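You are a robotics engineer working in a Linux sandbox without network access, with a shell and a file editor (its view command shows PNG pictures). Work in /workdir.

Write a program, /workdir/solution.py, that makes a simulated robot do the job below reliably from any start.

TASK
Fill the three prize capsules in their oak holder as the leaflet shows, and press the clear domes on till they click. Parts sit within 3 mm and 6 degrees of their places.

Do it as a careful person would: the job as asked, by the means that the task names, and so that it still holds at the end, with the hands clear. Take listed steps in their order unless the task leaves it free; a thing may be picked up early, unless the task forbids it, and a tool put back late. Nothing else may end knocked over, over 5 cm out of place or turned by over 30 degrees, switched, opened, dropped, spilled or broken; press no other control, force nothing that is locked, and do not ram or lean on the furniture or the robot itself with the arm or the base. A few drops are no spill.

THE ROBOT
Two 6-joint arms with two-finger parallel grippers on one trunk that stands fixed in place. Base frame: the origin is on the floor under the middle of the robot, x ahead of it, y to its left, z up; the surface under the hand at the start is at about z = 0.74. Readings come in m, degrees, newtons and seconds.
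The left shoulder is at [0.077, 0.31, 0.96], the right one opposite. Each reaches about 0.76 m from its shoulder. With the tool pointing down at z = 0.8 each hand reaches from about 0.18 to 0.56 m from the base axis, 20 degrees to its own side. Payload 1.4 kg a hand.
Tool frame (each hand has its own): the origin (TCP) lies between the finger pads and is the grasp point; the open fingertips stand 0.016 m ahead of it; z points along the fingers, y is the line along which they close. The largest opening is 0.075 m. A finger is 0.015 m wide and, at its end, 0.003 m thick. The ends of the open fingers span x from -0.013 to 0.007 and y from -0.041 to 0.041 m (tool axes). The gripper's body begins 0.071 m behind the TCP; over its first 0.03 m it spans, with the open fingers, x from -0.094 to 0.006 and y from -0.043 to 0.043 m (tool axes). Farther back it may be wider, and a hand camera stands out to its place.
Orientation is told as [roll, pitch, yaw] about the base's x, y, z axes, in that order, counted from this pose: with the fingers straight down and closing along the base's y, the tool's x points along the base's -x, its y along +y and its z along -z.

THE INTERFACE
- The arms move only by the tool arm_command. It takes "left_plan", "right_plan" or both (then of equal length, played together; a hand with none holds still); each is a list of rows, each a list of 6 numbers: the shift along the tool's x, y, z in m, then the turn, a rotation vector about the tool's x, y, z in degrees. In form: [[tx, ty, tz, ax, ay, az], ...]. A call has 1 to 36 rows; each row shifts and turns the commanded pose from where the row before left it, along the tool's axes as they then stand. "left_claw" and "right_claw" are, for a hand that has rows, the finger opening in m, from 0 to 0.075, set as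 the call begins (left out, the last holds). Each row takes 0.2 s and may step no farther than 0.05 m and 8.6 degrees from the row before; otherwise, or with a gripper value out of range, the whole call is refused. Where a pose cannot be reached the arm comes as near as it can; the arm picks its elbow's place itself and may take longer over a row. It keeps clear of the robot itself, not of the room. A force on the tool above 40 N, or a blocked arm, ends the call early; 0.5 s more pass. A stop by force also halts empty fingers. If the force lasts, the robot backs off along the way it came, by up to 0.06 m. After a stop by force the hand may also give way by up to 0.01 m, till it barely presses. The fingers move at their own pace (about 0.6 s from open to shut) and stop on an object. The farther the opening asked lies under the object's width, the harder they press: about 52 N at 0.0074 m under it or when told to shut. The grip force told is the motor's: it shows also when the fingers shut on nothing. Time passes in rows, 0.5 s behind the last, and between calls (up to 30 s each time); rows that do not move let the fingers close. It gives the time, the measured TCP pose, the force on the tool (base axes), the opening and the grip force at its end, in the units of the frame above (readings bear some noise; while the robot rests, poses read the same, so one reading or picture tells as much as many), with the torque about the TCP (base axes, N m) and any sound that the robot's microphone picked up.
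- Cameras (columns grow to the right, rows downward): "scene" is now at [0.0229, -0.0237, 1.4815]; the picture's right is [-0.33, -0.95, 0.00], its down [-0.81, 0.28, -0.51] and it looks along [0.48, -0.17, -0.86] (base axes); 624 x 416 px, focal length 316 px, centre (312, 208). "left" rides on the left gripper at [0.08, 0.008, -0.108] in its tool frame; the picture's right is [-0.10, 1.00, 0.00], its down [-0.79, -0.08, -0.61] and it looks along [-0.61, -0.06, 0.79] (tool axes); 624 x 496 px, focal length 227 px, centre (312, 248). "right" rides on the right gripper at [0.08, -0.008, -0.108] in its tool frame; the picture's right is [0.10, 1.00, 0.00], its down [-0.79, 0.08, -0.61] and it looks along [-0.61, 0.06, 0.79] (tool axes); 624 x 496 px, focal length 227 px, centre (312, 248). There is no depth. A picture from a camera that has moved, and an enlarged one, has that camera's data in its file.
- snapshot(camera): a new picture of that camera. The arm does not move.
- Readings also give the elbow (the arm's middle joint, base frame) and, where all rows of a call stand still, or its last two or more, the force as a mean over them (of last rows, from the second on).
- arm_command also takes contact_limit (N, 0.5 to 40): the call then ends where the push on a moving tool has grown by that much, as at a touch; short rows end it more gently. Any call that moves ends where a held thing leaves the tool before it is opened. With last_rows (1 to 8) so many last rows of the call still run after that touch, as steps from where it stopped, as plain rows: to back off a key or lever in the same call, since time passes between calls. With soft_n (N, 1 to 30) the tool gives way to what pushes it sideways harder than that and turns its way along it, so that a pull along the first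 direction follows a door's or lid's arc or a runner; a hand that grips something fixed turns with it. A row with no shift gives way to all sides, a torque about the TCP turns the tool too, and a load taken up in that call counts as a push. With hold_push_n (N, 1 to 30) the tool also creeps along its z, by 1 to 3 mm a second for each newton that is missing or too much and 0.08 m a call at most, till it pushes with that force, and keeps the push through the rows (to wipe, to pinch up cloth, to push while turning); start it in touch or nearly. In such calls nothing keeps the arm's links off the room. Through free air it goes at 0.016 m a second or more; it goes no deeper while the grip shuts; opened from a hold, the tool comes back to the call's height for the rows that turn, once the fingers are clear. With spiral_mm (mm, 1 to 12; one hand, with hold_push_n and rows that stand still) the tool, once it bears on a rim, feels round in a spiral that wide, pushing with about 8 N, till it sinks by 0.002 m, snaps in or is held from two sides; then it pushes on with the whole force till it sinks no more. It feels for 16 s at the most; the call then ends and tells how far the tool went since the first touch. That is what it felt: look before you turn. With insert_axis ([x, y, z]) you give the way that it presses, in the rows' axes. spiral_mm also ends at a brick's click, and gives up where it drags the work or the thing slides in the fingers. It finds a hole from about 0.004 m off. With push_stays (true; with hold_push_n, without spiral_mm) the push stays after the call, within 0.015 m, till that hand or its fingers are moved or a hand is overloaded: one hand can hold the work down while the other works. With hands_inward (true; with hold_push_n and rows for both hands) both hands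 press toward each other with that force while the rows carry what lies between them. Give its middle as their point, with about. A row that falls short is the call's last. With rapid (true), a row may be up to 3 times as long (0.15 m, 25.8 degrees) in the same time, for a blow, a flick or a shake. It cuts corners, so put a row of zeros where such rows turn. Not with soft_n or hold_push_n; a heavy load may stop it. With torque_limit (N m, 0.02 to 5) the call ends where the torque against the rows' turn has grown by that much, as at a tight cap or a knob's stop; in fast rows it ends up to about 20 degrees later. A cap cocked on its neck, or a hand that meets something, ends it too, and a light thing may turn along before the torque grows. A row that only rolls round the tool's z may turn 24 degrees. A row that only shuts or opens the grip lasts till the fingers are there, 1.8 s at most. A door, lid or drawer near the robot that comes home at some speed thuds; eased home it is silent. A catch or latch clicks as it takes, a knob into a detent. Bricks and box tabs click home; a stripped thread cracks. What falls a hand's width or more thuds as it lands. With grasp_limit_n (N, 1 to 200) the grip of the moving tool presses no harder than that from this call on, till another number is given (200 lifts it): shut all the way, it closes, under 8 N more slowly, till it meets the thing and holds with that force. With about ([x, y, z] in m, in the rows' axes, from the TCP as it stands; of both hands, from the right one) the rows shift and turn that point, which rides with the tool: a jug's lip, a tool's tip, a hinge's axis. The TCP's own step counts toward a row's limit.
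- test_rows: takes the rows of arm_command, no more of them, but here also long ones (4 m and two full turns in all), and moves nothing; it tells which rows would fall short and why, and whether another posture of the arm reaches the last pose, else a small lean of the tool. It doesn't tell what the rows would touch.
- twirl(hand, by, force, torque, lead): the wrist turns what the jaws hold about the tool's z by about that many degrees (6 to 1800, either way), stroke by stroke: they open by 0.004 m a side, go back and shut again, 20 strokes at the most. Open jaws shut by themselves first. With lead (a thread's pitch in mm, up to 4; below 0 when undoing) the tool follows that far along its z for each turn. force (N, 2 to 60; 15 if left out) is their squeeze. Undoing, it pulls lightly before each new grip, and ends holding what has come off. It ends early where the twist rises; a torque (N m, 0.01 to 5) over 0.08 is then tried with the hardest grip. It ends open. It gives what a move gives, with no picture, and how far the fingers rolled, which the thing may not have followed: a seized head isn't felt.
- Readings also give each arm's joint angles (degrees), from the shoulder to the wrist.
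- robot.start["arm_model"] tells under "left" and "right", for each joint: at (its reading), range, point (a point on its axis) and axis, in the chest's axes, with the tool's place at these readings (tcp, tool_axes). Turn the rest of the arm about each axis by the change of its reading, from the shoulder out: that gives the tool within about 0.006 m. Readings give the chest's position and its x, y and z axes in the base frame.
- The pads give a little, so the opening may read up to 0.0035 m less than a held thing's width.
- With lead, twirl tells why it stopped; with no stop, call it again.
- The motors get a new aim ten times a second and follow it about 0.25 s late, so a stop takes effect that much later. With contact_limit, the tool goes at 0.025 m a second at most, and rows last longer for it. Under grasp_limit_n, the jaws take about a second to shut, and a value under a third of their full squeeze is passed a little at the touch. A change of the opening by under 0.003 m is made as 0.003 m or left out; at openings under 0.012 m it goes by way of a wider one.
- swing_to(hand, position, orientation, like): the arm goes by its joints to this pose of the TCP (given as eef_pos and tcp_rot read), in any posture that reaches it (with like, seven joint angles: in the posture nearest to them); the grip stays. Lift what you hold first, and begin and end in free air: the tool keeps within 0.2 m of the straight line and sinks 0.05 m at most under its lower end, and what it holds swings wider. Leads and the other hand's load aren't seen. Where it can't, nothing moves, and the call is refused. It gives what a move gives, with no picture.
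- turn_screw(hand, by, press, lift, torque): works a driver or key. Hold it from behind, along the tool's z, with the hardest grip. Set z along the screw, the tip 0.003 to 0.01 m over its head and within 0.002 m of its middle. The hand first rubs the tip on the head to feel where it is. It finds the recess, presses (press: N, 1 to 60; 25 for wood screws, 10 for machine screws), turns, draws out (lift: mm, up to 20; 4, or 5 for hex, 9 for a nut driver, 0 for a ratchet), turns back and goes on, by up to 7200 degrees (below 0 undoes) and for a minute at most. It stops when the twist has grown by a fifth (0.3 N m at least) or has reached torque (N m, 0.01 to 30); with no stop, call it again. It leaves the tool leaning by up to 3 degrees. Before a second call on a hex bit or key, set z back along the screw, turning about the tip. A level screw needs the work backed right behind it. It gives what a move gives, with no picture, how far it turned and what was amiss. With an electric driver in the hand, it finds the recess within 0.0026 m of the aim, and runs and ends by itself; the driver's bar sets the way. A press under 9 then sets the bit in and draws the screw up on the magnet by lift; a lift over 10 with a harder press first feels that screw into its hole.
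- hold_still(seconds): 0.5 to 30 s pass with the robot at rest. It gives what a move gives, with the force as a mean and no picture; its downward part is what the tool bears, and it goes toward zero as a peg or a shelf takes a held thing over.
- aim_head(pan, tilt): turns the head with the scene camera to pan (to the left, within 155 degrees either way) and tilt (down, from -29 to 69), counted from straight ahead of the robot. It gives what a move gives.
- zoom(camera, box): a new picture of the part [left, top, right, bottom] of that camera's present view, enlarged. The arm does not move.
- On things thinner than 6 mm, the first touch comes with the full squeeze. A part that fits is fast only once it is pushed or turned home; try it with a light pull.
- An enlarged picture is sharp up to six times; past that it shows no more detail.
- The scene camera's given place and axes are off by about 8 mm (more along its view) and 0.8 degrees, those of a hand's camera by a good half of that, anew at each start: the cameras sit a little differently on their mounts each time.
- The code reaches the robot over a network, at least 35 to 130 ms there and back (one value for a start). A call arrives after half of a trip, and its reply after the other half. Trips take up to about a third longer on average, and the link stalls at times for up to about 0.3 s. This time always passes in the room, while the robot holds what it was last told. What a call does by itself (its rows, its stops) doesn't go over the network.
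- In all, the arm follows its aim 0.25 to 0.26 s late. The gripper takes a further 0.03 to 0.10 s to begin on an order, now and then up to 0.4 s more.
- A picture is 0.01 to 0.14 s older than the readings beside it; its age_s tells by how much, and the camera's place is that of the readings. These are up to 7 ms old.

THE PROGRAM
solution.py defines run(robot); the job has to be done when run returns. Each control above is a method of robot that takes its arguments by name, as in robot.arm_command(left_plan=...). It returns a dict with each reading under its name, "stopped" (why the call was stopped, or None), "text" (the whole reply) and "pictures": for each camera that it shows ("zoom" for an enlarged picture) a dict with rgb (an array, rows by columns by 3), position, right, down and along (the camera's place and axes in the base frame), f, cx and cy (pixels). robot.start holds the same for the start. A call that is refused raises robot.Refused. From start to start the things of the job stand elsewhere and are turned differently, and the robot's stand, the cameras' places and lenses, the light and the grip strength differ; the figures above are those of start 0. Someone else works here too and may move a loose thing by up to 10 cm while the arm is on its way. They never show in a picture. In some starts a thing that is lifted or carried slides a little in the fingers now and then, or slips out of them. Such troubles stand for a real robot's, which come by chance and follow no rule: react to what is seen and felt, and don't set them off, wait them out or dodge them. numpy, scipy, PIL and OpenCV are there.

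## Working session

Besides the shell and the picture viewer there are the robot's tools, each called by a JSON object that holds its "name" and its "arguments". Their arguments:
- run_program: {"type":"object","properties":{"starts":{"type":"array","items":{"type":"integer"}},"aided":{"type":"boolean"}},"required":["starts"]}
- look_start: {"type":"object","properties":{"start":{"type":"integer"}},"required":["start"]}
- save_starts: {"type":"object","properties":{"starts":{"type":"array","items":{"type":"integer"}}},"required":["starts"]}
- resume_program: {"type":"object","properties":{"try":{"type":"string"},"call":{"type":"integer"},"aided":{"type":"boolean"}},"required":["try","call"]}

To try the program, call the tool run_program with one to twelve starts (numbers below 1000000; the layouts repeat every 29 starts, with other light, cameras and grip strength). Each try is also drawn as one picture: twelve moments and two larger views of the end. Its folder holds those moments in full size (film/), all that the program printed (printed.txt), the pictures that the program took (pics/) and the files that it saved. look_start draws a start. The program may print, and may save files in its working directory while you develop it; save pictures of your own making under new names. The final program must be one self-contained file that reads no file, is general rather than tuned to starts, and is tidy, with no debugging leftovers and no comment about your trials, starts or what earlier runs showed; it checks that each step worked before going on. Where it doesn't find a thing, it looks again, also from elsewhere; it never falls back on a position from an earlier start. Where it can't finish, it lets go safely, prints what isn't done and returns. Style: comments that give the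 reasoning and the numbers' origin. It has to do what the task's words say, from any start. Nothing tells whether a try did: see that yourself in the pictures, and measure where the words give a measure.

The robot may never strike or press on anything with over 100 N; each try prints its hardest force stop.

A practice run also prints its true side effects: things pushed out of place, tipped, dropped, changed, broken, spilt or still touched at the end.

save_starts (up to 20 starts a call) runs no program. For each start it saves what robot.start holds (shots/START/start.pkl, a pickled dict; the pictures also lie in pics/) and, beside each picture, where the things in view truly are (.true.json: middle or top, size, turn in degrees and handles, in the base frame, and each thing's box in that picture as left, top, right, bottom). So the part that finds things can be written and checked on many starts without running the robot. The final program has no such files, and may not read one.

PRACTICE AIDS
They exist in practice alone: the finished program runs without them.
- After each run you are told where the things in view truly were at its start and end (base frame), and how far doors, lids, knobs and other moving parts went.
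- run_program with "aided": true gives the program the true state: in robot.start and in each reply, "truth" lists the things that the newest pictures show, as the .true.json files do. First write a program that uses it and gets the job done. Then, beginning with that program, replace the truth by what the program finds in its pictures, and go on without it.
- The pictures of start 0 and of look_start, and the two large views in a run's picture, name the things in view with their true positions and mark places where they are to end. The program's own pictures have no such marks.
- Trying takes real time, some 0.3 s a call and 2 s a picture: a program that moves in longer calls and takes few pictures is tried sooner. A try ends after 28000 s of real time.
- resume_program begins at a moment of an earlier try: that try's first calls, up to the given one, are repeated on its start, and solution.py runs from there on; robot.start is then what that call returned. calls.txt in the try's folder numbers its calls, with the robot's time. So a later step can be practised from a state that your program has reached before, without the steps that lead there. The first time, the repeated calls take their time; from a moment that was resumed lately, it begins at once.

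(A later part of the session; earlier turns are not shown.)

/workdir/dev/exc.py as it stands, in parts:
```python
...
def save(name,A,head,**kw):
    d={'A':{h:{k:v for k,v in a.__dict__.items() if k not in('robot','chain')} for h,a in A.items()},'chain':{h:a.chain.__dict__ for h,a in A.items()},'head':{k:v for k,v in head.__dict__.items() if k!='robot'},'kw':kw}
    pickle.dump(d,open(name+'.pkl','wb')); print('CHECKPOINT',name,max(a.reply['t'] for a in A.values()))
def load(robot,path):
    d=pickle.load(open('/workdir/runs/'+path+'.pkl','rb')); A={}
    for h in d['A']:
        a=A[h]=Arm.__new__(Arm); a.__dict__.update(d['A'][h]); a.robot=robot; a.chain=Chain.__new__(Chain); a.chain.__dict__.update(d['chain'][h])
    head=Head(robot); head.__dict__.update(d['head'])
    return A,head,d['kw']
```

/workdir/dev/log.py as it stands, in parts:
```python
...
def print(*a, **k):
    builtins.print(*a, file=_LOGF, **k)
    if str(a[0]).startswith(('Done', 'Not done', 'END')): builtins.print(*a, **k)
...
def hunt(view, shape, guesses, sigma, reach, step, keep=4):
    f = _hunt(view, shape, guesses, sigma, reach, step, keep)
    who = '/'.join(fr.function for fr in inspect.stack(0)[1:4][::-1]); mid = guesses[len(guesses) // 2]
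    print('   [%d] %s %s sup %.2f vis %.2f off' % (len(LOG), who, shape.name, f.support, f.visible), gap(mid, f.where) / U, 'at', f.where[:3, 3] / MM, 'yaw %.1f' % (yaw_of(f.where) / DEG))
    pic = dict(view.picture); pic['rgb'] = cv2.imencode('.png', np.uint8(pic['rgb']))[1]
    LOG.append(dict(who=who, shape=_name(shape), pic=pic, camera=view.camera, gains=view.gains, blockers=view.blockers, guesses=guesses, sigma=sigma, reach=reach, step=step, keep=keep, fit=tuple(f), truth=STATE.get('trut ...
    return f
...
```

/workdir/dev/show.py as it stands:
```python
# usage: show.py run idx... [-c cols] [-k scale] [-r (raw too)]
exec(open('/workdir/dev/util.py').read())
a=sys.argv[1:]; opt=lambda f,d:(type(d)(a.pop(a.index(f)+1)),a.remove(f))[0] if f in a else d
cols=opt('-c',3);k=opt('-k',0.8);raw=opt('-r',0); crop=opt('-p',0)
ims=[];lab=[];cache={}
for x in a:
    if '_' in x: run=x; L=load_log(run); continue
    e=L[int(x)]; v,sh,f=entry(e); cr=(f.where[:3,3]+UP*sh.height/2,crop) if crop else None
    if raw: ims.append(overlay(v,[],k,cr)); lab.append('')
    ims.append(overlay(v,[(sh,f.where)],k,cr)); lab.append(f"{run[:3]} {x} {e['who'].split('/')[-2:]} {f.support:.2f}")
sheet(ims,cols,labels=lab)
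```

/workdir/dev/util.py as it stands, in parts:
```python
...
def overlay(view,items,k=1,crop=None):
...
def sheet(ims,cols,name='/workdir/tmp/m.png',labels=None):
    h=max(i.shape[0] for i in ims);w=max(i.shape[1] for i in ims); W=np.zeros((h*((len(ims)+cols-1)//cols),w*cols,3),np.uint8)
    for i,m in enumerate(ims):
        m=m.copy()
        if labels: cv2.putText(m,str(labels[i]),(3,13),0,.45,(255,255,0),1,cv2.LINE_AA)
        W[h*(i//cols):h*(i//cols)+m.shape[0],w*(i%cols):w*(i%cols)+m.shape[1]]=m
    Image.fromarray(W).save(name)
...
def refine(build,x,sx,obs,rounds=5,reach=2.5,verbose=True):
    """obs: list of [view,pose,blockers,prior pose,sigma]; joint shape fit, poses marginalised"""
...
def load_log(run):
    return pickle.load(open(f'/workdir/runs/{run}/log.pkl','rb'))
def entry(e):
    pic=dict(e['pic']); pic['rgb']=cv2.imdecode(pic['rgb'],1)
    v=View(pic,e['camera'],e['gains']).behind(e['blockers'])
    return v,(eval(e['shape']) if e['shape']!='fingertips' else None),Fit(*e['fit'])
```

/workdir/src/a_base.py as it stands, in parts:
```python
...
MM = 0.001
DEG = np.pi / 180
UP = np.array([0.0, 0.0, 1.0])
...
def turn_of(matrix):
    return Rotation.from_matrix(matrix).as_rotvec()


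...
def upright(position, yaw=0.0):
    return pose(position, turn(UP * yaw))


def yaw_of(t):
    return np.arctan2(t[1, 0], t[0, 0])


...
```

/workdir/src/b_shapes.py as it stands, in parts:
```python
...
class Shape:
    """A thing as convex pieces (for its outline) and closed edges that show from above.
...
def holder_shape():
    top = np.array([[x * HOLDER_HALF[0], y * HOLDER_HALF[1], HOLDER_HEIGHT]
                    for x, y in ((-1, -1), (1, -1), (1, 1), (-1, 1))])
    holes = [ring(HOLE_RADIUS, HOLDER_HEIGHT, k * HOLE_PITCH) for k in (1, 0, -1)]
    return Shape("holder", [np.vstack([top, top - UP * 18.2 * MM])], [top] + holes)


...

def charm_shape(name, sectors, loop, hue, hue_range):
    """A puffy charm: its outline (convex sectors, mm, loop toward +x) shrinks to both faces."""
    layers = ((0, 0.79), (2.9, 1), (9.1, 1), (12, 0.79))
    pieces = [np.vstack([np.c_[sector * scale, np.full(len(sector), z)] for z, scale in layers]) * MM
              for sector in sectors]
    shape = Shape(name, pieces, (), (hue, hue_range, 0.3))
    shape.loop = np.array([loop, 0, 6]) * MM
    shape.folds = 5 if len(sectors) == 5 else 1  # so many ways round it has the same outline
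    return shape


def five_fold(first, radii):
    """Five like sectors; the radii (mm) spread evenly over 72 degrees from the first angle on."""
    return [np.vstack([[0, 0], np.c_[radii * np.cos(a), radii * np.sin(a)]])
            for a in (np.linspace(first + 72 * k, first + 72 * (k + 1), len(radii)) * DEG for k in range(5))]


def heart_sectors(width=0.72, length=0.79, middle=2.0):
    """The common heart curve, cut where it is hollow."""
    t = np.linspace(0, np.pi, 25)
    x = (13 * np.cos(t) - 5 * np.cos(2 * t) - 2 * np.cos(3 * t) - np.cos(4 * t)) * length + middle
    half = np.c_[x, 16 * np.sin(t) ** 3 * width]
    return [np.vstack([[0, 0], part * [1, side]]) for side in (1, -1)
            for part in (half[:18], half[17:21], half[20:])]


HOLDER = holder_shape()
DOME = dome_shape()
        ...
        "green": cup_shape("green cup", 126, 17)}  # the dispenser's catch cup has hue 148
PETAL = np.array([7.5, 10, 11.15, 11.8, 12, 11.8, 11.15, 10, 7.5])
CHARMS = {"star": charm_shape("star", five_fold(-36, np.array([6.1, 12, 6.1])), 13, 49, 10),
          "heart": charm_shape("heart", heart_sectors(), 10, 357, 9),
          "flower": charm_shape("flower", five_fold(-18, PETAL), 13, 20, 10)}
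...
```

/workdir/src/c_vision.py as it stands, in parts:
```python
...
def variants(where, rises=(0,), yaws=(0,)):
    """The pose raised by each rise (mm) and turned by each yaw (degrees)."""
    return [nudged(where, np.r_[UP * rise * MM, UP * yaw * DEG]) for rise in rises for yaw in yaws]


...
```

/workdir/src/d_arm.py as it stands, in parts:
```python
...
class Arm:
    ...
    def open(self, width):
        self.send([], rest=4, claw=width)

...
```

```bash
cd /workdir && grep DROP runs/021_start1/log.txt | sed -E 's/ +/ /g'
```

```text
DROP heart F 14 extra 3.5 w 20.5 23.5 head 140 before [769. 124. 0.] move [-1. 0. 0.] tilt 0.0 seen [-3.7 0.4]
DROP heart F 14 extra 12 w 20.5 32.7 head 140 before [769. 122. 1.] move [3. 1. 0.] tilt 0.0 seen [-0.3 2.2]
DROP heart F 4 extra 3.5 w 20.8 24.0 head 140 before [770. 120. 0.] move [0. 0. 0.] tilt 0.0 seen [-3.5 0.7]
DROP heart F 4 extra 12 w 20.8 32.9 head 140 before [768. 120. 0.] move [0. 0. 0.] tilt 0.0 seen [ 2.7 -0.5]
DROP heart F 14 extra 3.5 w 20.8 24.6 head 140 before [769. 120. 0.] move [0. 0. 1.] tilt 0.0 seen [ 3.7 -1.5]
DROP heart F 14 extra 12 w 20.5 32.4 head 140 before [767. 120. 0.] move [ 0. -1. 0.] tilt 0.0 seen [ 5.5 -1.4]
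DROP heart F 4 extra 3.5 w 20.8 24.0 head 140 before [768. 120. 0.] move [0. 0. 0.] tilt 0.0 seen [ 2.2 -1.4]
DROP heart F 4 extra 12 w 20.8 32.9 head 140 before [768. 120. 0.] move [7. 6. 0.] tilt 0.0 seen [11.4 5.6]
DROP heart F 14 extra 3.5 w 20.5 23.5 head 140 before [770. 120. 1.] move [0. 0. 0.] tilt 0.0 seen [-2. 0.2]
DROP heart F 14 extra 12 w 20.5 32.7 head 140 before [768. 119. 0.] move [0. 0. 0.] tilt 0.0 seen [ 3.8 -0.9]
DROP heart F 4 extra 3.5 w 20.8 24.8 head 140 before [770. 117. 0.] move [0. 0. 0.] tilt 0.0 seen [-3.8 0.5]
DROP heart F 4 extra 12 w 21.1 32.9 head 140 before [770. 116. 0.] move [0. 0. 0.] tilt 0.0 seen [ 3.8 -1.5]
DROP star F 14 extra 3.5 w 20.8 23.8 head -162 before [769. 76. 0.] move [ 3. -1. 0.] tilt 0.0 seen [-0.2 0.7]
DROP star F 14 extra 12 w 21.1 32.9 head -162 before [770. 76. 0.] move [1. 0. 0.] tilt 0.0 seen [-2. 0.4]
DROP star F 4 extra 3.5 w 21.3 25.1 head -162 before [770. 77. 0.] move [0. 0. 0.] tilt 0.0 seen [-1.8 0.4]
DROP star F 4 extra 12 w 21.3 33.2 head -162 before [771. 78. 0.] move [0. 1. 0.] tilt 0.0 seen [-1.2 1.2]
DROP star F 14 extra 3.5 w 21.1 25.1 head -162 before [769. 78. 0.] move [0. 0. 0.] tilt 0.0 seen [-2.4 0.3]
DROP star F 14 extra 12 w 21.1 32.9 head -162 before [770. 79. 1.] move [1. 0. 0.] tilt 0.0 seen [-1.9 0.3]
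DROP star F 4 extra 3.5 w 21.3 25.1 head -162 before [771. 79. 1.] move [-1. 0. 0.] tilt 0.0 seen [-2.9 0.4]
DROP star F 4 extra 12 w 21.3 33.2 head -162 before [770. 79. 1.] move [0. 0. 0.] tilt 0.0 seen [-2.4 -0.1]
DROP star F 14 extra 3.5 w 21.1 25.1 head -162 before [769. 79. 0.] move [0. 0. 0.] tilt 0.0 seen [-1.8 0.1]
DROP star F 14 extra 12 w 20.8 32.9 head -162 before [769. 79. 1.] move [-3. 3. 0.] tilt 0.0 seen [-6.4 3.6]
DROP star F 4 extra 3.5 w 21.3 25.1 head -162 before [771. 79. 0.] move [0. 0. 0.] tilt 0.0 seen [-2.2 0.3]
DROP star F 4 extra 12 w 21.3 33.2 head -162 before [771. 80. 0.] move [0. 0. 0.] tilt 0.0 seen [-2.4 0.4]
DROP flower F 14 extra 3.5 w 21.9 25.9 head -108 before [768. 6. 0.] move [0. 0. 0.] tilt 0.0 seen [0.3 0.1]
DROP flower F 14 extra 12 w 21.9 33.8 head -108 before [768. 6. 0.] move [0. 1. 0.] tilt 0.0 seen [-0.5 0.5]
DROP flower F 4 extra 3.5 w 21.9 24.6 head -108 before [769. 6. 0.] move [0. 0. 0.] tilt 0.0 seen [-1.4 0.9]
DROP flower F 4 extra 12 w 22.4 34.3 head -108 before [771. 5. 0.] move [1. 0. 0.] tilt 0.0 seen [1.1 0.2]
DROP flower F 14 extra 3.5 w 21.9 25.9 head -108 before [771. 6. 0.] move [8. 2. 5.] tilt 0.0 seen [7.5 2.8]
DROP flower F 14 extra 12 w 21.9 34.0 head -108 before [770. 10. 0.] move [ 0. -1. 0.] tilt 0.0 seen [0.6 0.4]
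DROP flower F 4 extra 3.5 w 22.1 25.1 head -108 before [770. 10. 0.] move [0. 0. 0.] tilt 0.0 seen [ 0.2 -0.2]
DROP flower F 4 extra 12 w 21.9 34.0 head -108 before [769. 10. 0.] move [0. 0. 0.] tilt 0.0 seen [-1.4 0.5]
DROP flower F 14 extra 3.5 w 21.9 25.9 head -108 before [771. 10. 0.] move [1. 0. 0.] tilt 0.0 seen [-0.3 0.4]
DROP flower F 14 extra 12 w 21.9 33.8 head -108 before [769. 10. 0.] move [0. 0. 0.] tilt 0.0 seen [-0.6 0.4]
DROP flower F 4 extra 3.5 w 22.4 25.4 head -108 before [771. 10. 0.] move [0. 0. 0.] tilt 0.0 seen [-0.1 0.1]
DROP flower F 4 extra 12 w 22.1 34.0 head -108 before [770. 10. 0.] move [0. 0. 0.] tilt 0.0 seen [-0.2 0. ]
```

```bash
cd /workdir && grep -E "^\s+\[[0-9]+\]" runs/021_start1/log.txt | awk '{print $1,$2,$3,$5}' | sed 's/[a-z_]*\///' | sed -n '15,24p;55,60p;95,100p'; python3 dev/show.py 021_start1 16 17 18 -r 1 -k 1.0 -p 400 -c 4
```

```text
[14] reach_for/sight heart 0.62
[15] held/in_hand heart 0.77
[16] _run/sight heart 0.74
[17] reach_for/sight heart 0.67
[18] held/in_hand heart 0.78
[19] _run/sight heart 0.73
[20] reach_for/sight heart 0.62
[21] held/in_hand heart 0.74
[22] _run/sight heart 0.70
[23] reach_for/sight heart 0.64
[54] held/in_hand star 0.89
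[55] _run/sight star 0.92
[56] reach_for/sight star 0.93
[57] held/in_hand star 0.91
[58] _run/sight star 0.82
[59] reach_for/sight star 0.91
[94] _run/sight flower 0.82
[95] reach_for/sight flower 0.78
[96] held/in_hand flower 0.84
[97] _run/sight flower 0.82
[98] reach_for/sight flower 0.77
[99] held/in_hand flower 0.87
```

View /workdir/tmp/m.png

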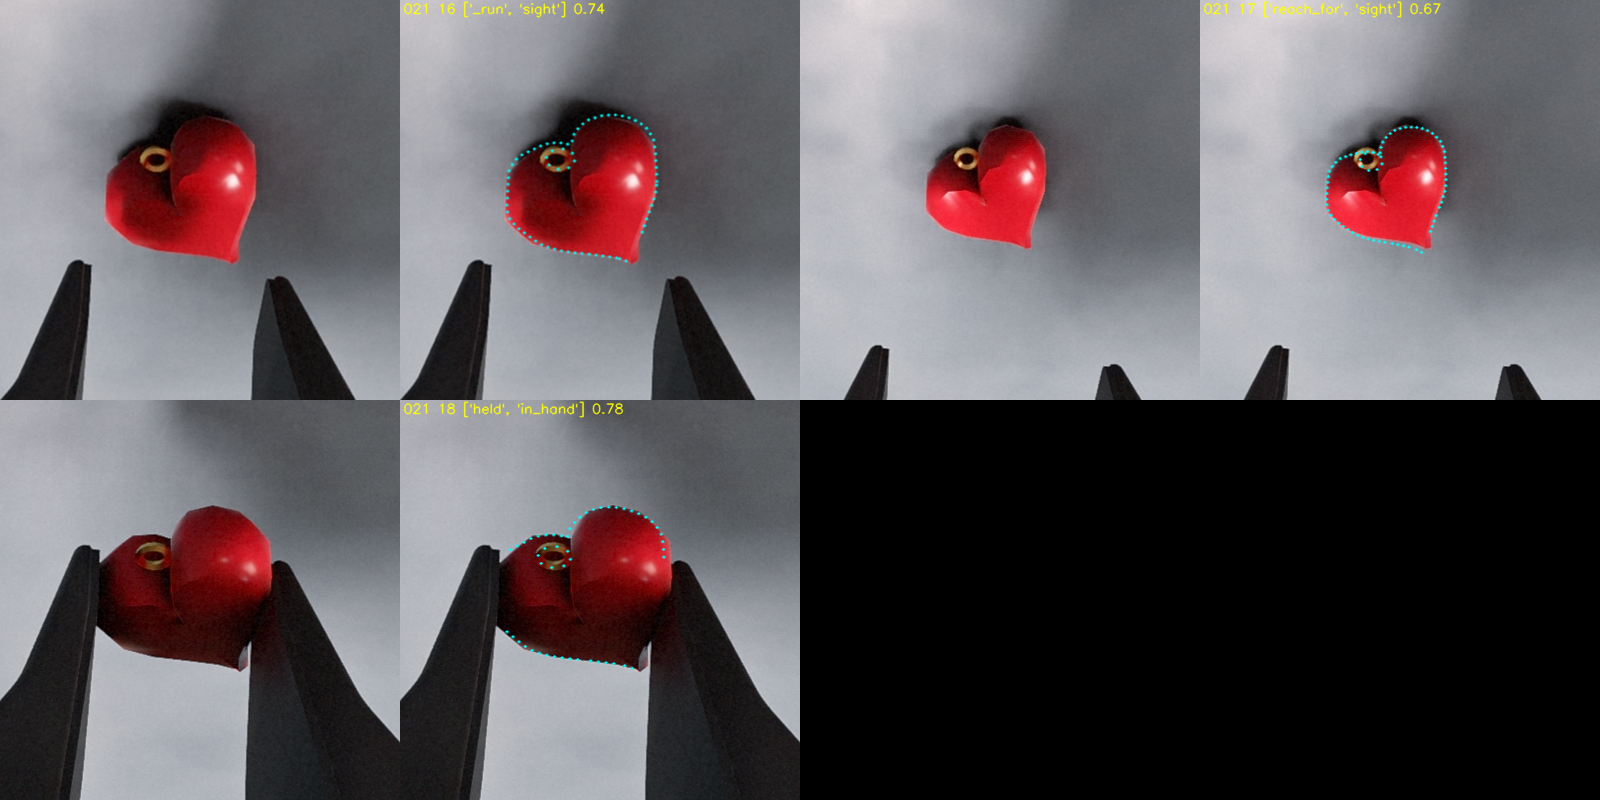

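```bash
cd /workdir && python3 - <<'E'
import json,glob
seen={}
for f in glob.glob('shots/*/pics/*scene*.true.json')[:6]:
    d=json.load(open(f))
    for t in (d if isinstance(d,list) else d.get('things',d)):
        if any(k in t['name'] for k in ('charm','capsule')): seen.setdefault(t['name'],[]).append(t)
for k,v in seen.items(): print(k,v[0])
E
cat t33.py | head -40; python3 dev/show.py 021_start1 54 55 96 97 020_start1 50 70 -r 1 -k 1.0 -p 360 -c 4
```

```text
capsule cup {'name': 'capsule cup', 'centre': [0.342, 0.296, 0.754], 'size': [0.044, 0.044, 0.028], 'yaw': -42.0, 'tilt': 0, 'foot_top_z': [0.74, 0.768], 'box': [218, 224, 233, 238]}
puffy star charm {'name': 'puffy star charm', 'centre': [0.531, -0.028, 0.746], 'size': [0.023, 0.022, 0.012], 'yaw': 28.0, 'tilt': 0, 'foot_top_z': [0.74, 0.752]}
puffy heart charm {'name': 'puffy heart charm', 'centre': [0.357, 0.004, 0.746], 'size': [0.023, 0.023, 0.012], 'yaw': 118.0, 'tilt': 0, 'foot_top_z': [0.74, 0.752], 'box': [314, 230, 321, 236]}
puffy flower charm {'name': 'puffy flower charm', 'centre': [0.34, 0.089, 0.746], 'size': [0.023, 0.023, 0.012], 'yaw': 54.0, 'tilt': 0, 'foot_top_z': [0.74, 0.752], 'box': [286, 232, 294, 239]}
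capsule dome {'name': 'capsule dome', 'centre': [0.566, 0.118, 0.754], 'size': [0.044, 0.044, 0.028], 'yaw': -143.0, 'tilt': 0, 'foot_top_z': [0.74, 0.768], 'box': [282, 172, 295, 184]}
puffy butterfly charm {'name': 'puffy butterfly charm', 'centre': [0.551, 0.04, 0.746], 'size': [0.02, 0.019, 0.012], 'yaw': -78.0, 'tilt': 0, 'foot_top_z': [0.74, 0.752]}
exec(open('dev/util.py').read())
L=load_log('018_start0')
def build(x,col=CUPS['blue'].colour,which=(0,1,2,3)):
    fr,bz,sz,sr,cz,tr,mr,f2,fz=x
    cre=[ring(mr*MM,.028),ring(.022,sz*MM),ring(sr*MM,sz*MM),ring(.022,bz*MM)]
    return Shape('c',[lathe((fr,0),(f2,fz),(f2,bz)),lathe((22,bz),(22,sz)),lathe((sr,sz),(sr,cz),(tr,28))],[cre[i] for i in which],col)
x=[16.8,12.87,22,19.65,26.5,18.6,17.92,17.9,1]
idx=[14,19,26,36,15,20,27,29,31,33,37]
obs=[]
for i in idx:
    e=L[i]; v,sh,f=entry(e); g=hunt(v,build(x,sh.colour),e['guesses'],e['sigma'],e['reach'],e['step'])
    print(i,round(f.support,2),round(g.support,2),gap(f.where,g.where)/U)
    obs.append([v,g.where,v.blockers,e['guesses'][len(e['guesses'])//2],e['sigma']])
x=refine(lambda x:build(x,None),x,[.5,.5,.5,.5,.5,.01,.5,.5,.5],obs,rounds=7)
sheet([overlay(o[0],[(build(x),o[1])],5,(apply(o[1],p),500)) for o in (obs[4],obs[6]) for p in ([-.005,.016,.002],[-.005,-.016,.002],[0.002,-.018,.027])],3)
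```

View /workdir/tmp/m.png

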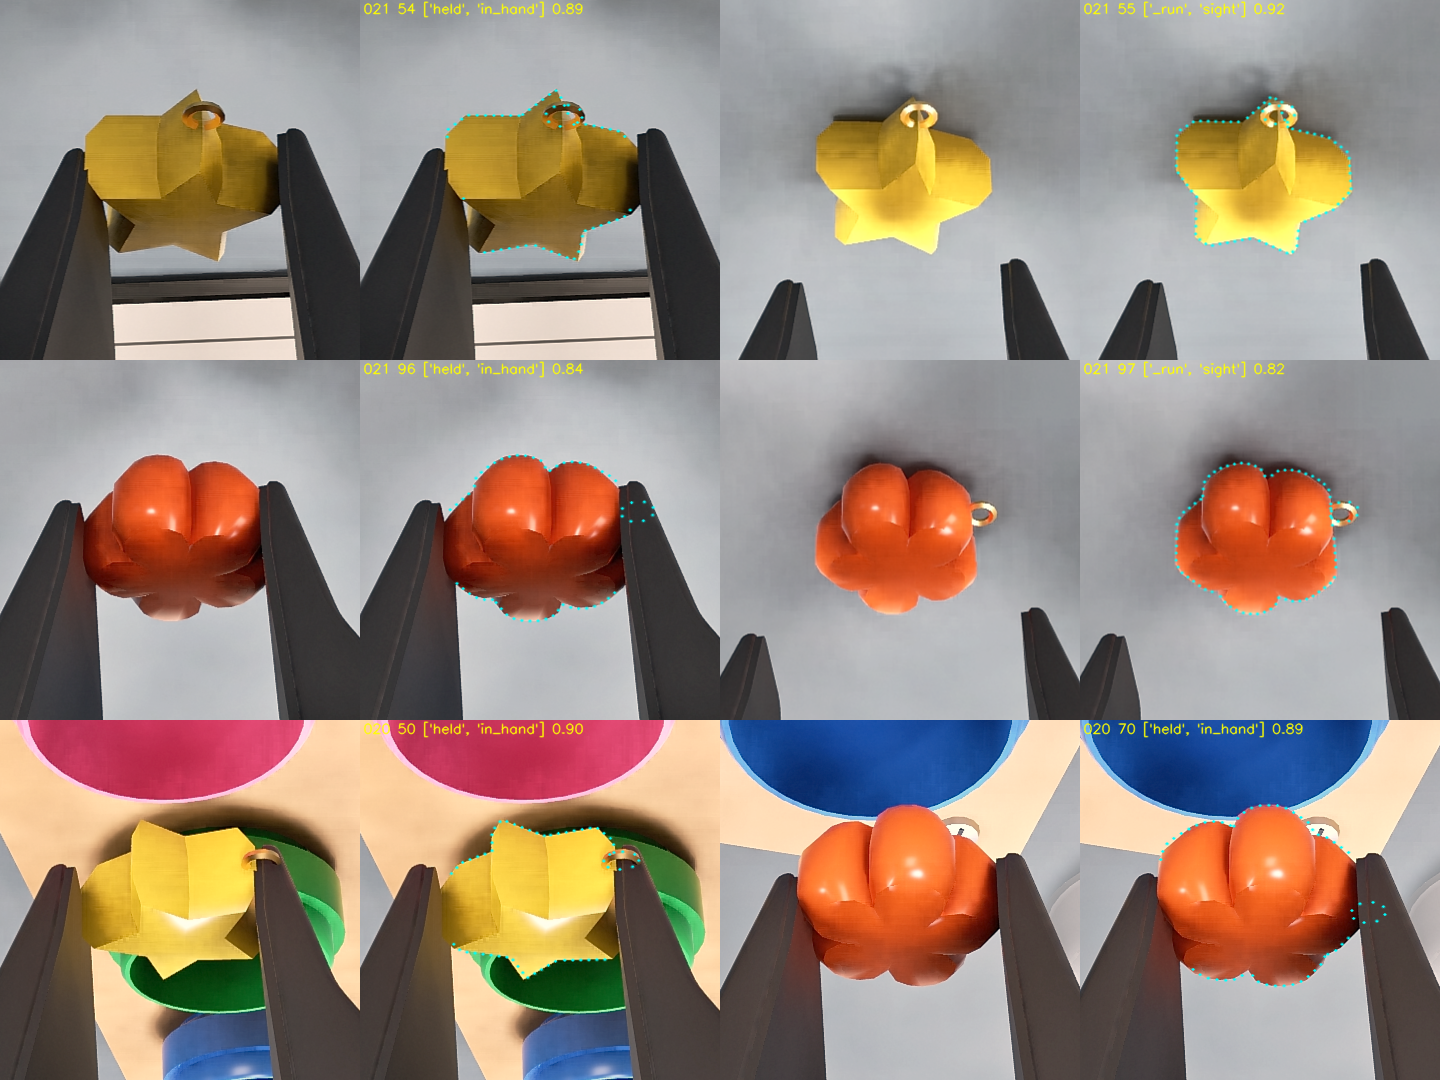

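```bash
cd /workdir && cat > t37.py <<'E'
exec(open('dev/util.py').read())
name=sys.argv[1]
def charm(sectors,p):
    s0,z1,s1,z2=p
    layers=((0,s0),(z1,s1),(z2,1),(12-z2,1),(12-z1,s1),(12,s0))
    return Shape(name,[np.vstack([np.c_[sec*s,np.full(len(sec),z)] for z,s in layers])*MM for sec in sectors])
if name=='star':
    build=lambda x:charm(five_fold(-36,np.array([x[4],x[5],x[4]])),x[:4]); x=[.78,1.5,.9,3.5,6.1,12]; sx=[.1,.7,.1,1,.5,.3]
if name=='flower':
    build=lambda x:charm(five_fold(-18,np.r_[x[4:9],x[4:8][::-1]]),x[:4]); x=[.78,1.5,.9,3.5,7.5,10,11.15,11.8,12]; sx=[.1,.7,.1,1,.7,.5,.5,.5,.3]
if name=='heart':
    build=lambda x:charm(heart_sectors(*x[4:]),x[:4]); x=[.78,1.5,.9,3.5,.72,.79,2.0]; sx=[.1,.7,.1,1,.03,.03,1]
obs=[]
for run in ['019_start0','020_start1','020_start4','020_start5','020_start10','021_start1']:
    L=load_log(run); n=0
    for i,e in enumerate(L):
        if name not in e['shape'] or 'charm_in_cup' in e['who'] or e['fit'][1]<.6: continue
        n+=1
        if run[:3]=='021' and n%4>0 and 'close' not in e['who']: continue
        v,sh,f=entry(e); mid=e['guesses'][len(e['guesses'])//2]
        pr=upright([*f.where[:2,3],mid[2,3]],yaw_of(f.where)); sg=e['sigma'].copy()
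        if 'in_hand' in e['who']: sg[2]=1.5*MM; sg[4]=2*DEG
        obs.append([v,pr if 'in_hand' not in e['who'] else f.where,v.blockers,pr,sg])
        g=hunt(v,build(x),variants(pr,(-1,0,1),(-4,0,4)),sg,3*MM,1*MM); obs[-1][1]=g.where
print(len(obs))
x=refine(build,x,sx,obs,rounds=7,reach=3)
print('dz',np.array([(o[1][2,3]-o[3][2,3])/MM for o in obs]).round(1))
sel=obs[::max(1,len(obs)//12)][:12]
sheet([overlay(o[0],[(build(x),o[1])],1.2,(o[1][:3,3]+UP*.006,360)) for o in sel],4,name=f'tmp/{name}.png')
E
(timeout 550 python3 t37.py star > tmp/star.txt 2>&1 &) ; timeout 550 python3 t37.py heart; sleep 5; cat tmp/star.txt
```

```text
27
0 [0.78 1.49 0.9  3.6  0.72 0.79 1.61] sup 0.809 rms 0.444
1 [0.77 1.49 0.89 3.68 0.73 0.79 1.24] sup 0.821 rms 0.443
2 [0.77 1.45 0.89 3.73 0.73 0.79 0.96] sup 0.83 rms 0.438
3 [0.77 1.38 0.88 3.75 0.73 0.79 0.77] sup 0.838 rms 0.435
4 [0.77 1.3  0.88 3.76 0.73 0.79 0.63] sup 0.843 rms 0.432
5 [0.77 1.19 0.87 3.76 0.73 0.79 0.5 ] sup 0.853 rms 0.429
6 [0.77 1.12 0.86 3.75 0.73 0.79 0.4 ] sup 0.858 rms 0.428
sd [0.   0.09 0.01 0.06 0.   0.   0.17] sups [0.92 0.82 0.95 0.81 0.91 0.81 0.94 0.87 0.86 0.94 0.9  0.86 0.94 0.78 0.97 0.84 0.82 0.77 0.82 0.81 0.88 0.68 0.74 0.91 0.87 0.84 0.88]
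dz [-0.  -0.2  0.8 -0.   1.5  2.  -0.   0.5 -0.8 -0.   0.6 -0.2 -0.  -1.3 -0.8 -0.  -0.1  0.   2.  -0.  -0.5  0.1  2.8 -0.   1.6 -0.  -0.1]
31
0 [ 0.78  1.34  0.89  3.54  6.2  12.04] sup 0.882 rms 0.384
1 [ 0.77  1.18  0.89  3.55  6.26 12.06] sup 0.888 rms 0.38
2 [ 0.77  1.04  0.88  3.54  6.28 12.07] sup 0.895 rms 0.373
3 [ 0.77  0.97  0.88  3.54  6.3  12.07] sup 0.895 rms 0.373
4 [ 0.77  0.89  0.87  3.53  6.3  12.07] sup 0.895 rms 0.368
5 [ 0.77  0.83  0.87  3.53  6.31 12.07] sup 0.898 rms 0.367
6 [ 0.77  0.8   0.87  3.53  6.31 12.07] sup 0.9 rms 0.364
sd [0.   0.06 0.   0.07 0.03 0.02] sups [0.95 0.85 0.96 0.98 0.91 0.9  0.91 0.91 0.92 0.9  0.81 0.87 0.81 0.94 0.83 0.9  0.95 0.84 0.98 0.95 0.84 0.89 0.89 0.97 0.93 0.82 0.87 0.98 0.88 0.94 0.87]
dz [ 0.   0.3 -1.5 -0.   0.2 -0.3 -0.   0.8 -2.1 -0.   1.6 -0.   1.1 -0.   0.9  1.4 -0.   0.6 -0.9 -0.  -0.1  0.   0.3 -0.   0.  -0.1 -0.  -0.   0.  -0.1 -0.1]
```

```bash
cd /workdir && sed -i 's/x=\[.78,1.5,.9,3.5,6.1,12\]/x=[.76,.6,.86,3.5,6.3,12.05]/; s/x=\[.78,1.5,.9,3.5,7.5,10,11.15,11.8,12\]/x=[.76,.7,.86,3.5,7.5,10,11.15,11.8,12]/; s/x=\[.78,1.5,.9,3.5,.72,.79,2.0\]/x=[.76,.7,.85,3.6,.73,.79,0]/' t37.py
(timeout 550 python3 t37.py flower > tmp/flower.txt 2>&1 &) ; timeout 250 python3 t37.py heart | tail -5; timeout 250 python3 t37.py star | tail -5; cat tmp/flower.txt; python3 -c "
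from PIL import Image
ims=[Image.open(f'tmp/{n}.png').crop((0,0,1440,360*k)) for n,k in (('heart',2),('flower',1),('star',1))]
W=Image.new('RGB',(1440,1440)); y=0
for i in ims: W.paste(i,(0,y)); y+=i.height
W.save('tmp/m.png')"
```

```text
4 [0.73 0.68 0.84 3.68 0.73 0.79 0.13] sup 0.895 rms 0.413
5 [0.73 0.67 0.84 3.68 0.73 0.79 0.11] sup 0.896 rms 0.412
6 [0.72 0.66 0.84 3.68 0.73 0.79 0.11] sup 0.895 rms 0.411
sd [0.01 0.05 0.   0.05 0.   0.   0.18] sups [0.91 0.94 0.96 0.78 0.94 0.87 0.94 0.9  0.88 0.93 0.92 0.89 0.94 0.87 0.96 0.84 0.89 0.84 0.95 0.85 0.97 0.71 0.8  0.9  0.9  0.96 0.92]
dz [-0.  -0.1  1.2 -0.   1.3  1.7 -0.   0.4 -1.  -0.   0.2 -0.  -0.  -0.8 -0.  -0.   0.1  0.1  2.6 -0.   0.5  0.3  2.8 -0.   1.9  0.6 -0.1]
4 [ 0.75  0.57  0.86  3.58  6.32 12.07] sup 0.898 rms 0.362
5 [ 0.75  0.57  0.86  3.59  6.32 12.07] sup 0.897 rms 0.363
6 [ 0.75  0.58  0.86  3.6   6.32 12.07] sup 0.9 rms 0.364
sd [0.   0.03 0.   0.07 0.03 0.02] sups [0.94 0.88 0.94 0.98 0.88 0.94 0.89 0.91 0.66 0.93 0.9  0.88 0.89 0.95 0.88 0.9  0.96 0.83 0.95 0.95 0.84 0.88 0.91 0.98 0.94 0.84 0.86 0.98 0.86 0.95 0.84]
dz [-0.   0.2 -0.9 -0.   0.5  0.1 -0.   0.7 -1.6 -0.   2.1 -0.   1.7 -0.   1.3  1.3 -0.  -0.1 -0.5 -0.  -0.  -0.1  0.8 -0.   0.5 -0.  -0.1 -0.   0.1  0.4 -0. ]
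27
0 [ 0.76  0.63  0.85  3.57  7.43 10.05 11.12 11.8  11.98] sup 0.878 rms 0.445
1 [ 0.75  0.54  0.84  3.6   7.42 10.07 11.11 11.8  11.98] sup 0.896 rms 0.428
2 [ 0.75  0.47  0.83  3.62  7.44 10.08 11.1  11.8  11.98] sup 0.9 rms 0.416
3 [ 0.75  0.43  0.83  3.63  7.48 10.09 11.1  11.8  11.99] sup 0.899 rms 0.408
4 [ 0.74  0.4   0.83  3.64  7.5  10.1  11.1  11.8  11.99] sup 0.898 rms 0.401
5 [ 0.72  0.38  0.83  3.64  7.52 10.1  11.1  11.8  12.  ] sup 0.9 rms 0.4
6 [ 0.7   0.37  0.82  3.65  7.52 10.11 11.1  11.8  12.  ] sup 0.9 rms 0.395
sd [0.01 0.03 0.   0.04 0.08 0.03 0.02 0.02 0.03] sups [0.87 0.91 0.94 0.9  0.94 0.98 0.91 0.87 0.95 0.58 0.87 0.92 0.48 0.84 0.94 0.91 0.95 0.93 0.97 0.94 0.99 0.95 0.94 0.93 0.95 0.99 0.95]
dz [ 0.   0.3  0.2 -0.   1.5 -1.7  0.   0.3 -0.4 -0.  -0.6  0.6 -0.  -0.1 -0.3 -0.   0.   0.6  1.  -0.   1.  -0.1  0.4 -0.   0.4  0.4  0.1]
```

View /workdir/tmp/m.png

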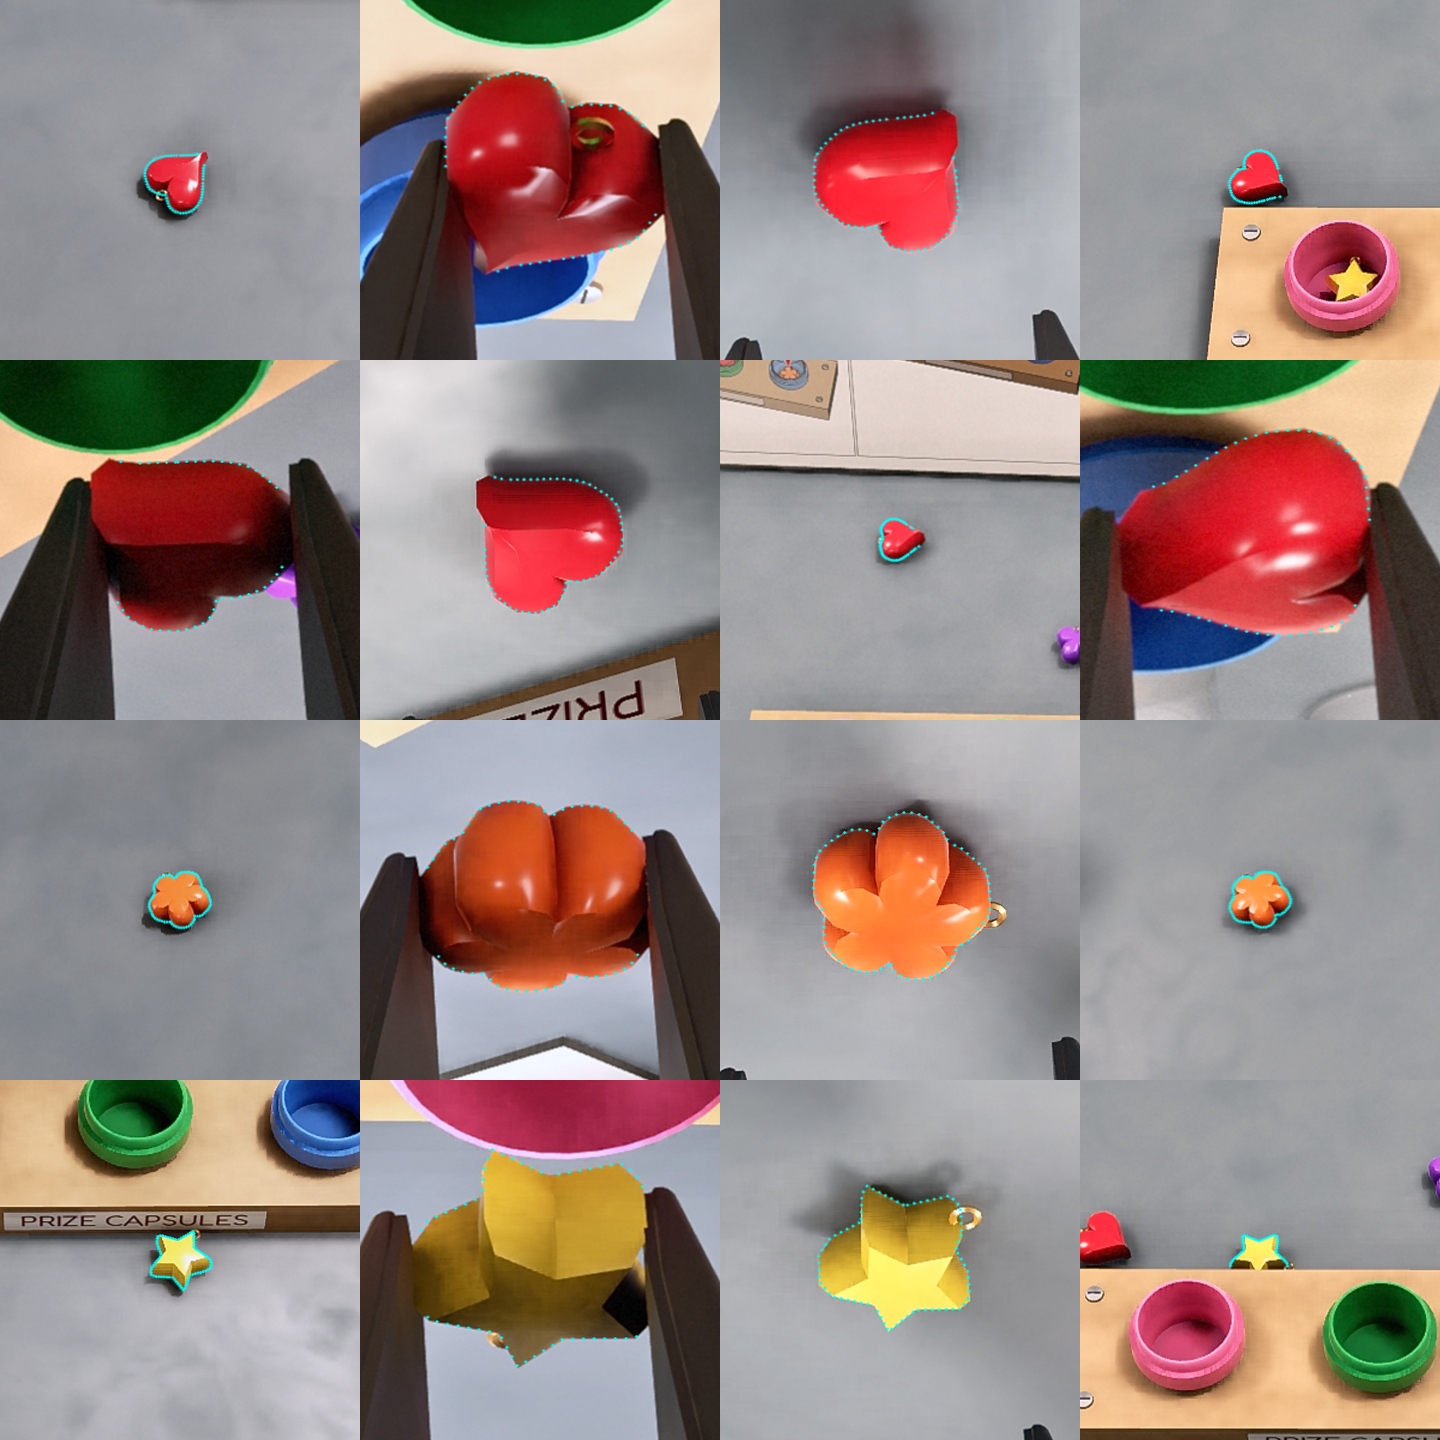

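```bash
cd /workdir && ls pics tmp | head -80 | tr '\n' ' '; ls runs; for r in runs/001* runs/002*; do echo $r; ls $r/pics | head -20 | tr '\n' ' '; done
```

```text
pics:  tmp: D_left.pkl D_right.pkl charmfits.pkl charmx.pkl fits.pkl flower.png flower.txt heart.png leaf.png m.png m1.png roundfits.pkl scenecal.pkl scenetrue.pkl src_old star.png star.txt 002_start1
004_start0
005_start0
006_start0
007_start28
008_start29
008_start30
008_start31
008_start32
008_start33
008_start34
008_start35
008_start36
008_start37
008_start38
008_start39
008_start40
009_start0
009_start1
009_start2
010_start0
010_start1
011_start0
012_start0
013_start0
014_start0
014_start1
015_start0
016_start0
017_start0
018_start0
019_start0
020_start1
020_start10
020_start4
020_start5
021_start1
runs/001*
runs/002_start1
000_left.json 000_left.png 000_right.json 000_right.png 000_scene.json 000_scene.png ls: cannot access 'runs/001*/pics': No such file or directory
```

View /workdir/tmp/leaf.png

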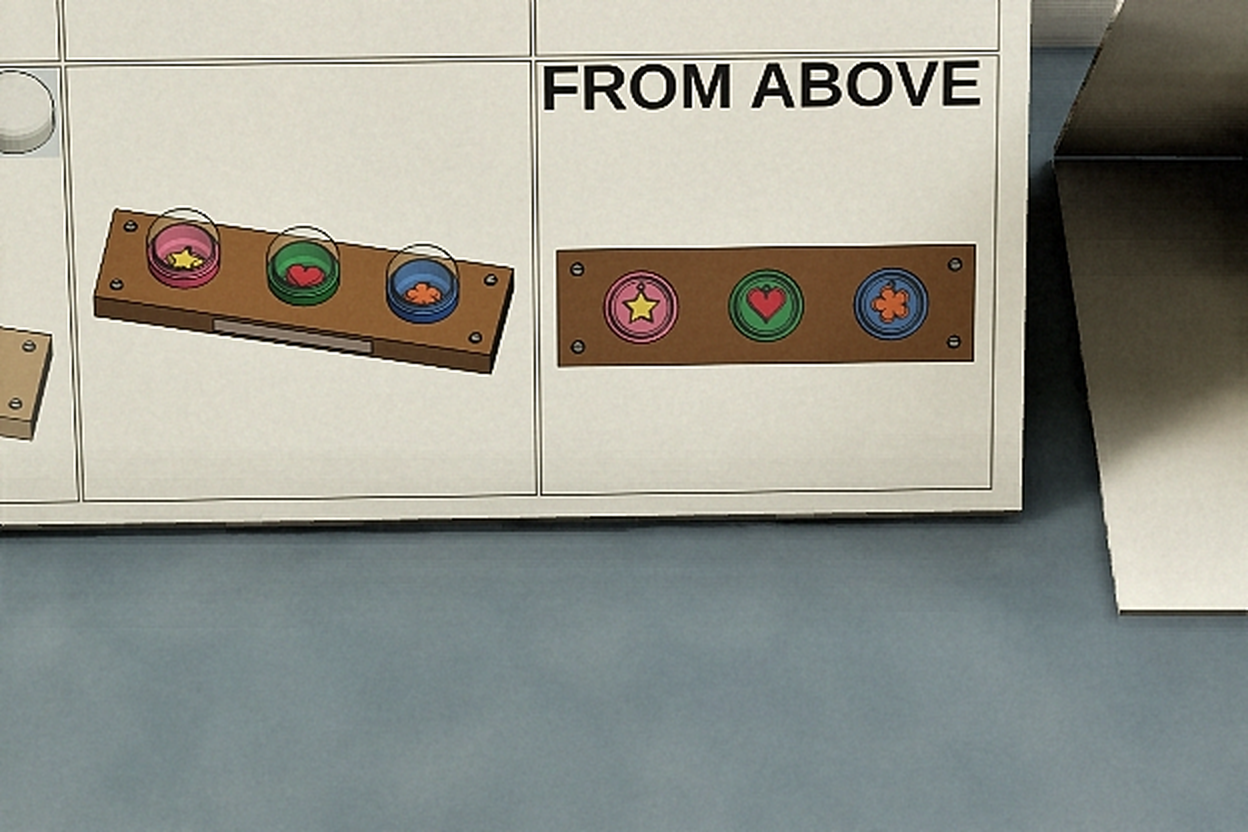

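```bash
cd /workdir && python3 - <<'E'
import cv2,numpy as np
im=cv2.imread('tmp/leaf.png'); out=[]
for cx,cy in ((641,307),(766,305.3),(891,303.5)):
    c=cv2.resize(cv2.getRectSubPix(im,(90,90),(cx-.5,cy-.5)),None,fx=5,fy=5,interpolation=cv2.INTER_CUBIC)
    cv2.circle(c,(225,225),int(22*1.672*5),(0,255,255),1)
    for r in (11.4,): cv2.rectangle(c,(int(225-r*8.36),int(225-r*8.36)),(int(225+r*8.36),int(225+r*8.36)),(255,255,0),1)
    cv2.circle(c,(225,225),2,(255,255,255),-1); out.append(c)
cv2.imwrite('tmp/m.png',np.hstack(out))
E
```

```text
(no output)
```

View /workdir/tmp/m.png

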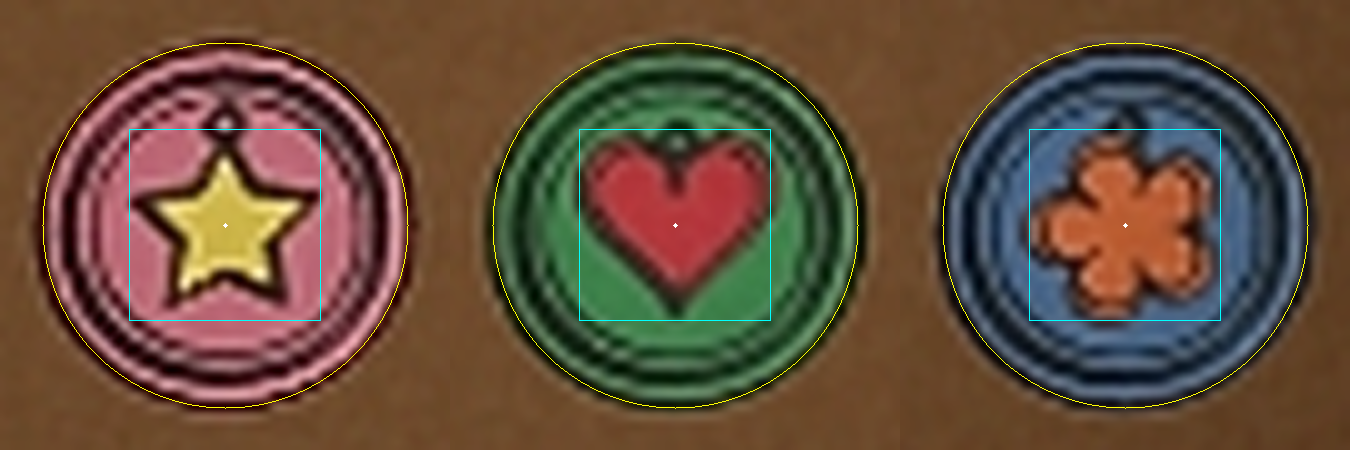

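```bash
cd /workdir && python3 - <<'E'
s=open('src/b_shapes.py').read()
old=s[s.index('def charm_shape'):s.index('def five_fold')]
new='''def charm_shape(name, sectors, loop, hue, hue_range, core=0):
    """A puffy charm from its outline: convex sectors (mm) round x = core, with the loop toward +x.

    Toward both faces the outline shrinks round that point.
    """
    layers = ((0, 0.72), (0.5, 0.845), (3.6, 1), (8.4, 1), (11.5, 0.845), (12, 0.72))
    pieces = [np.vstack([np.c_[sector * scale + [core, 0], np.full(len(sector), z)] for z, scale in layers]) * MM
              for sector in sectors]
    shape = Shape(name, pieces, (), (hue, hue_range, 0.3))
    shape.loop = np.array([loop, 0, 6]) * MM
    shape.folds = 1 if core else 5  # so many ways round it has the same outline
    return shape


'''
s=s.replace(old,new)
old=s[s.index('def heart_sectors'):s.index('HOLDER = holder_shape()')]
new='''def heart_sectors():
    """The common heart curve, cut where it is hollow."""
    t = np.linspace(0, np.pi, 25)
    x = (13 * np.cos(t) - 5 * np.cos(2 * t) - 2 * np.cos(3 * t) - np.cos(4 * t)) * 0.79
    left, right = (np.c_[x, 16 * np.sin(t) ** 3 * 0.73 * side] for side in (1, -1))
    parts = (left[:18], right[:18], left[17:21], right[17:21], np.vstack([left[20:], right[20:]]))
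    return [np.vstack([[0, 0], part]) for part in parts]


'''
s=s.replace(old,new)
s=s.replace('np.array([7.5, 10, 11.15, 11.8, 12, 11.8, 11.15, 10, 7.5])','np.array([7.5, 10.1, 11.1, 11.8, 12, 11.8, 11.1, 10.1, 7.5])').replace('np.array([6.1, 12, 6.1])','np.array([6.3, 12.05, 6.3])').replace('heart_sectors(), 10, 357, 9)','heart_sectors(), 10, 357, 9, core=2)')
open('src/b_shapes.py','w').write(s)
E
cat > t38.py <<'E'
exec(open('dev/util.py').read())
L=load_log('021_start1')
for name in CHARMS:
    out=[]
    for i,e in enumerate(L):
        if name in e['shape'] and 'in_hand' in e['who']:
            v,sh,f=entry(e); g=hunt(v,sh,e['guesses'],e['sigma'],e['reach'],e['step']); out.append(np.r_[g.where[:3,3]/MM,turn_of(g.where[:3,:3]@e['guesses'][len(e['guesses'])//2][:3,:3].T)[1]/DEG,g.support,f.where[[0,2],3]/MM])
    print(name); print(np.array(out).T.round(1))
E
python3 t38.py;  python3 dev/show.py 020_start1 78 79 81 83 84 86 92 -r 1 -k 0.8 -p 380 -c 4
```

```text
star
[[ 0.7  0.4  0.  -1.3  1.  -0.7 -1.4 -1.2 -0.1  0.7  0.8  0.1]
 [-0.2 -0.1 -0.  -0.1 -0.1 -0.1 -0.1 -0.2 -0.1 -0.1 -0.2 -0.1]
 [-1.2  1.6  1.6  1.6  1.4  1.6  1.7  1.7  0.8  1.3  1.5  1.6]
 [ 0.7  1.3  1.1  1.5  1.   1.5  1.4  1.8  1.2  1.   1.3  1.2]
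 [ 0.9  0.9  0.9  0.9  0.9  0.9  0.9  0.9  0.9  0.9  0.9  0.9]
 [ 3.3  3.   2.4  1.2  3.5  2.   1.5  1.5  2.6  3.3  3.2  2.4]
 [-2.9 -0.   0.1 -0.  -0.2 -0.2 -0.1 -0.1 -0.9 -0.3 -0.1  0.1]]
heart
[[ 0.3  1.  -0.2 -4.   2.9 -2.6 -2.6 -3.8  2.6 -0.4  1.4  0.7]
 [ 0.1  0.2  0.2  0.3  0.2  0.1  0.1  0.1  0.1  0.2  0.1  0.1]
 [ 0.4 -0.6  1.   2.6  0.1  2.3  2.1  2.  -0.6  0.2  0.1  0.5]
 [ 2.3  1.2  2.4  3.6  2.1  2.3  2.4  2.1  2.   2.5  2.3  1.3]
 [ 1.   1.   1.   1.   1.   1.   1.   1.   1.   1.   1.   1. ]
 [ 2.7  2.6  2.4 -3.6 -1.8 -6.1 -2.7 -3.7  3.9 -5.2  3.8 -5. ]
 [-1.6 -1.9 -0.9  2.   2.6  4.1  1.8  1.6 -1.8  2.8 -1.8  3.7]]
flower
[[ 2.   1.7  0.7  3.1  1.9  2.1  2.1  2.9  1.9  2.1  3.1  1.9]
 [-0.4 -0.3 -0.3 -0.2 -0.3 -0.3 -0.4 -0.4 -0.4 -0.4 -0.2 -0.3]
 [-1.  -0.5 -0.5  0.7  0.6  0.  -0.2 -0.4  0.6 -0.3  0.3 -0.3]
 [-1.2 -0.8 -0.7 -0.7 -0.7 -0.1 -1.2 -1.3 -0.9 -1.1 -0.7 -0.4]
 [ 1.   1.   1.   1.   1.   1.   1.   1.   1.   1.   1.   1. ]
 [ 0.2  0.9  0.4  1.3  1.1  0.5  0.3  1.8  1.3  0.6  2.4  0.9]
 [ 0.2 -0.  -0.3  1.8  1.1  1.   0.9  0.3  0.9  0.6  0.7  0.3]]
```

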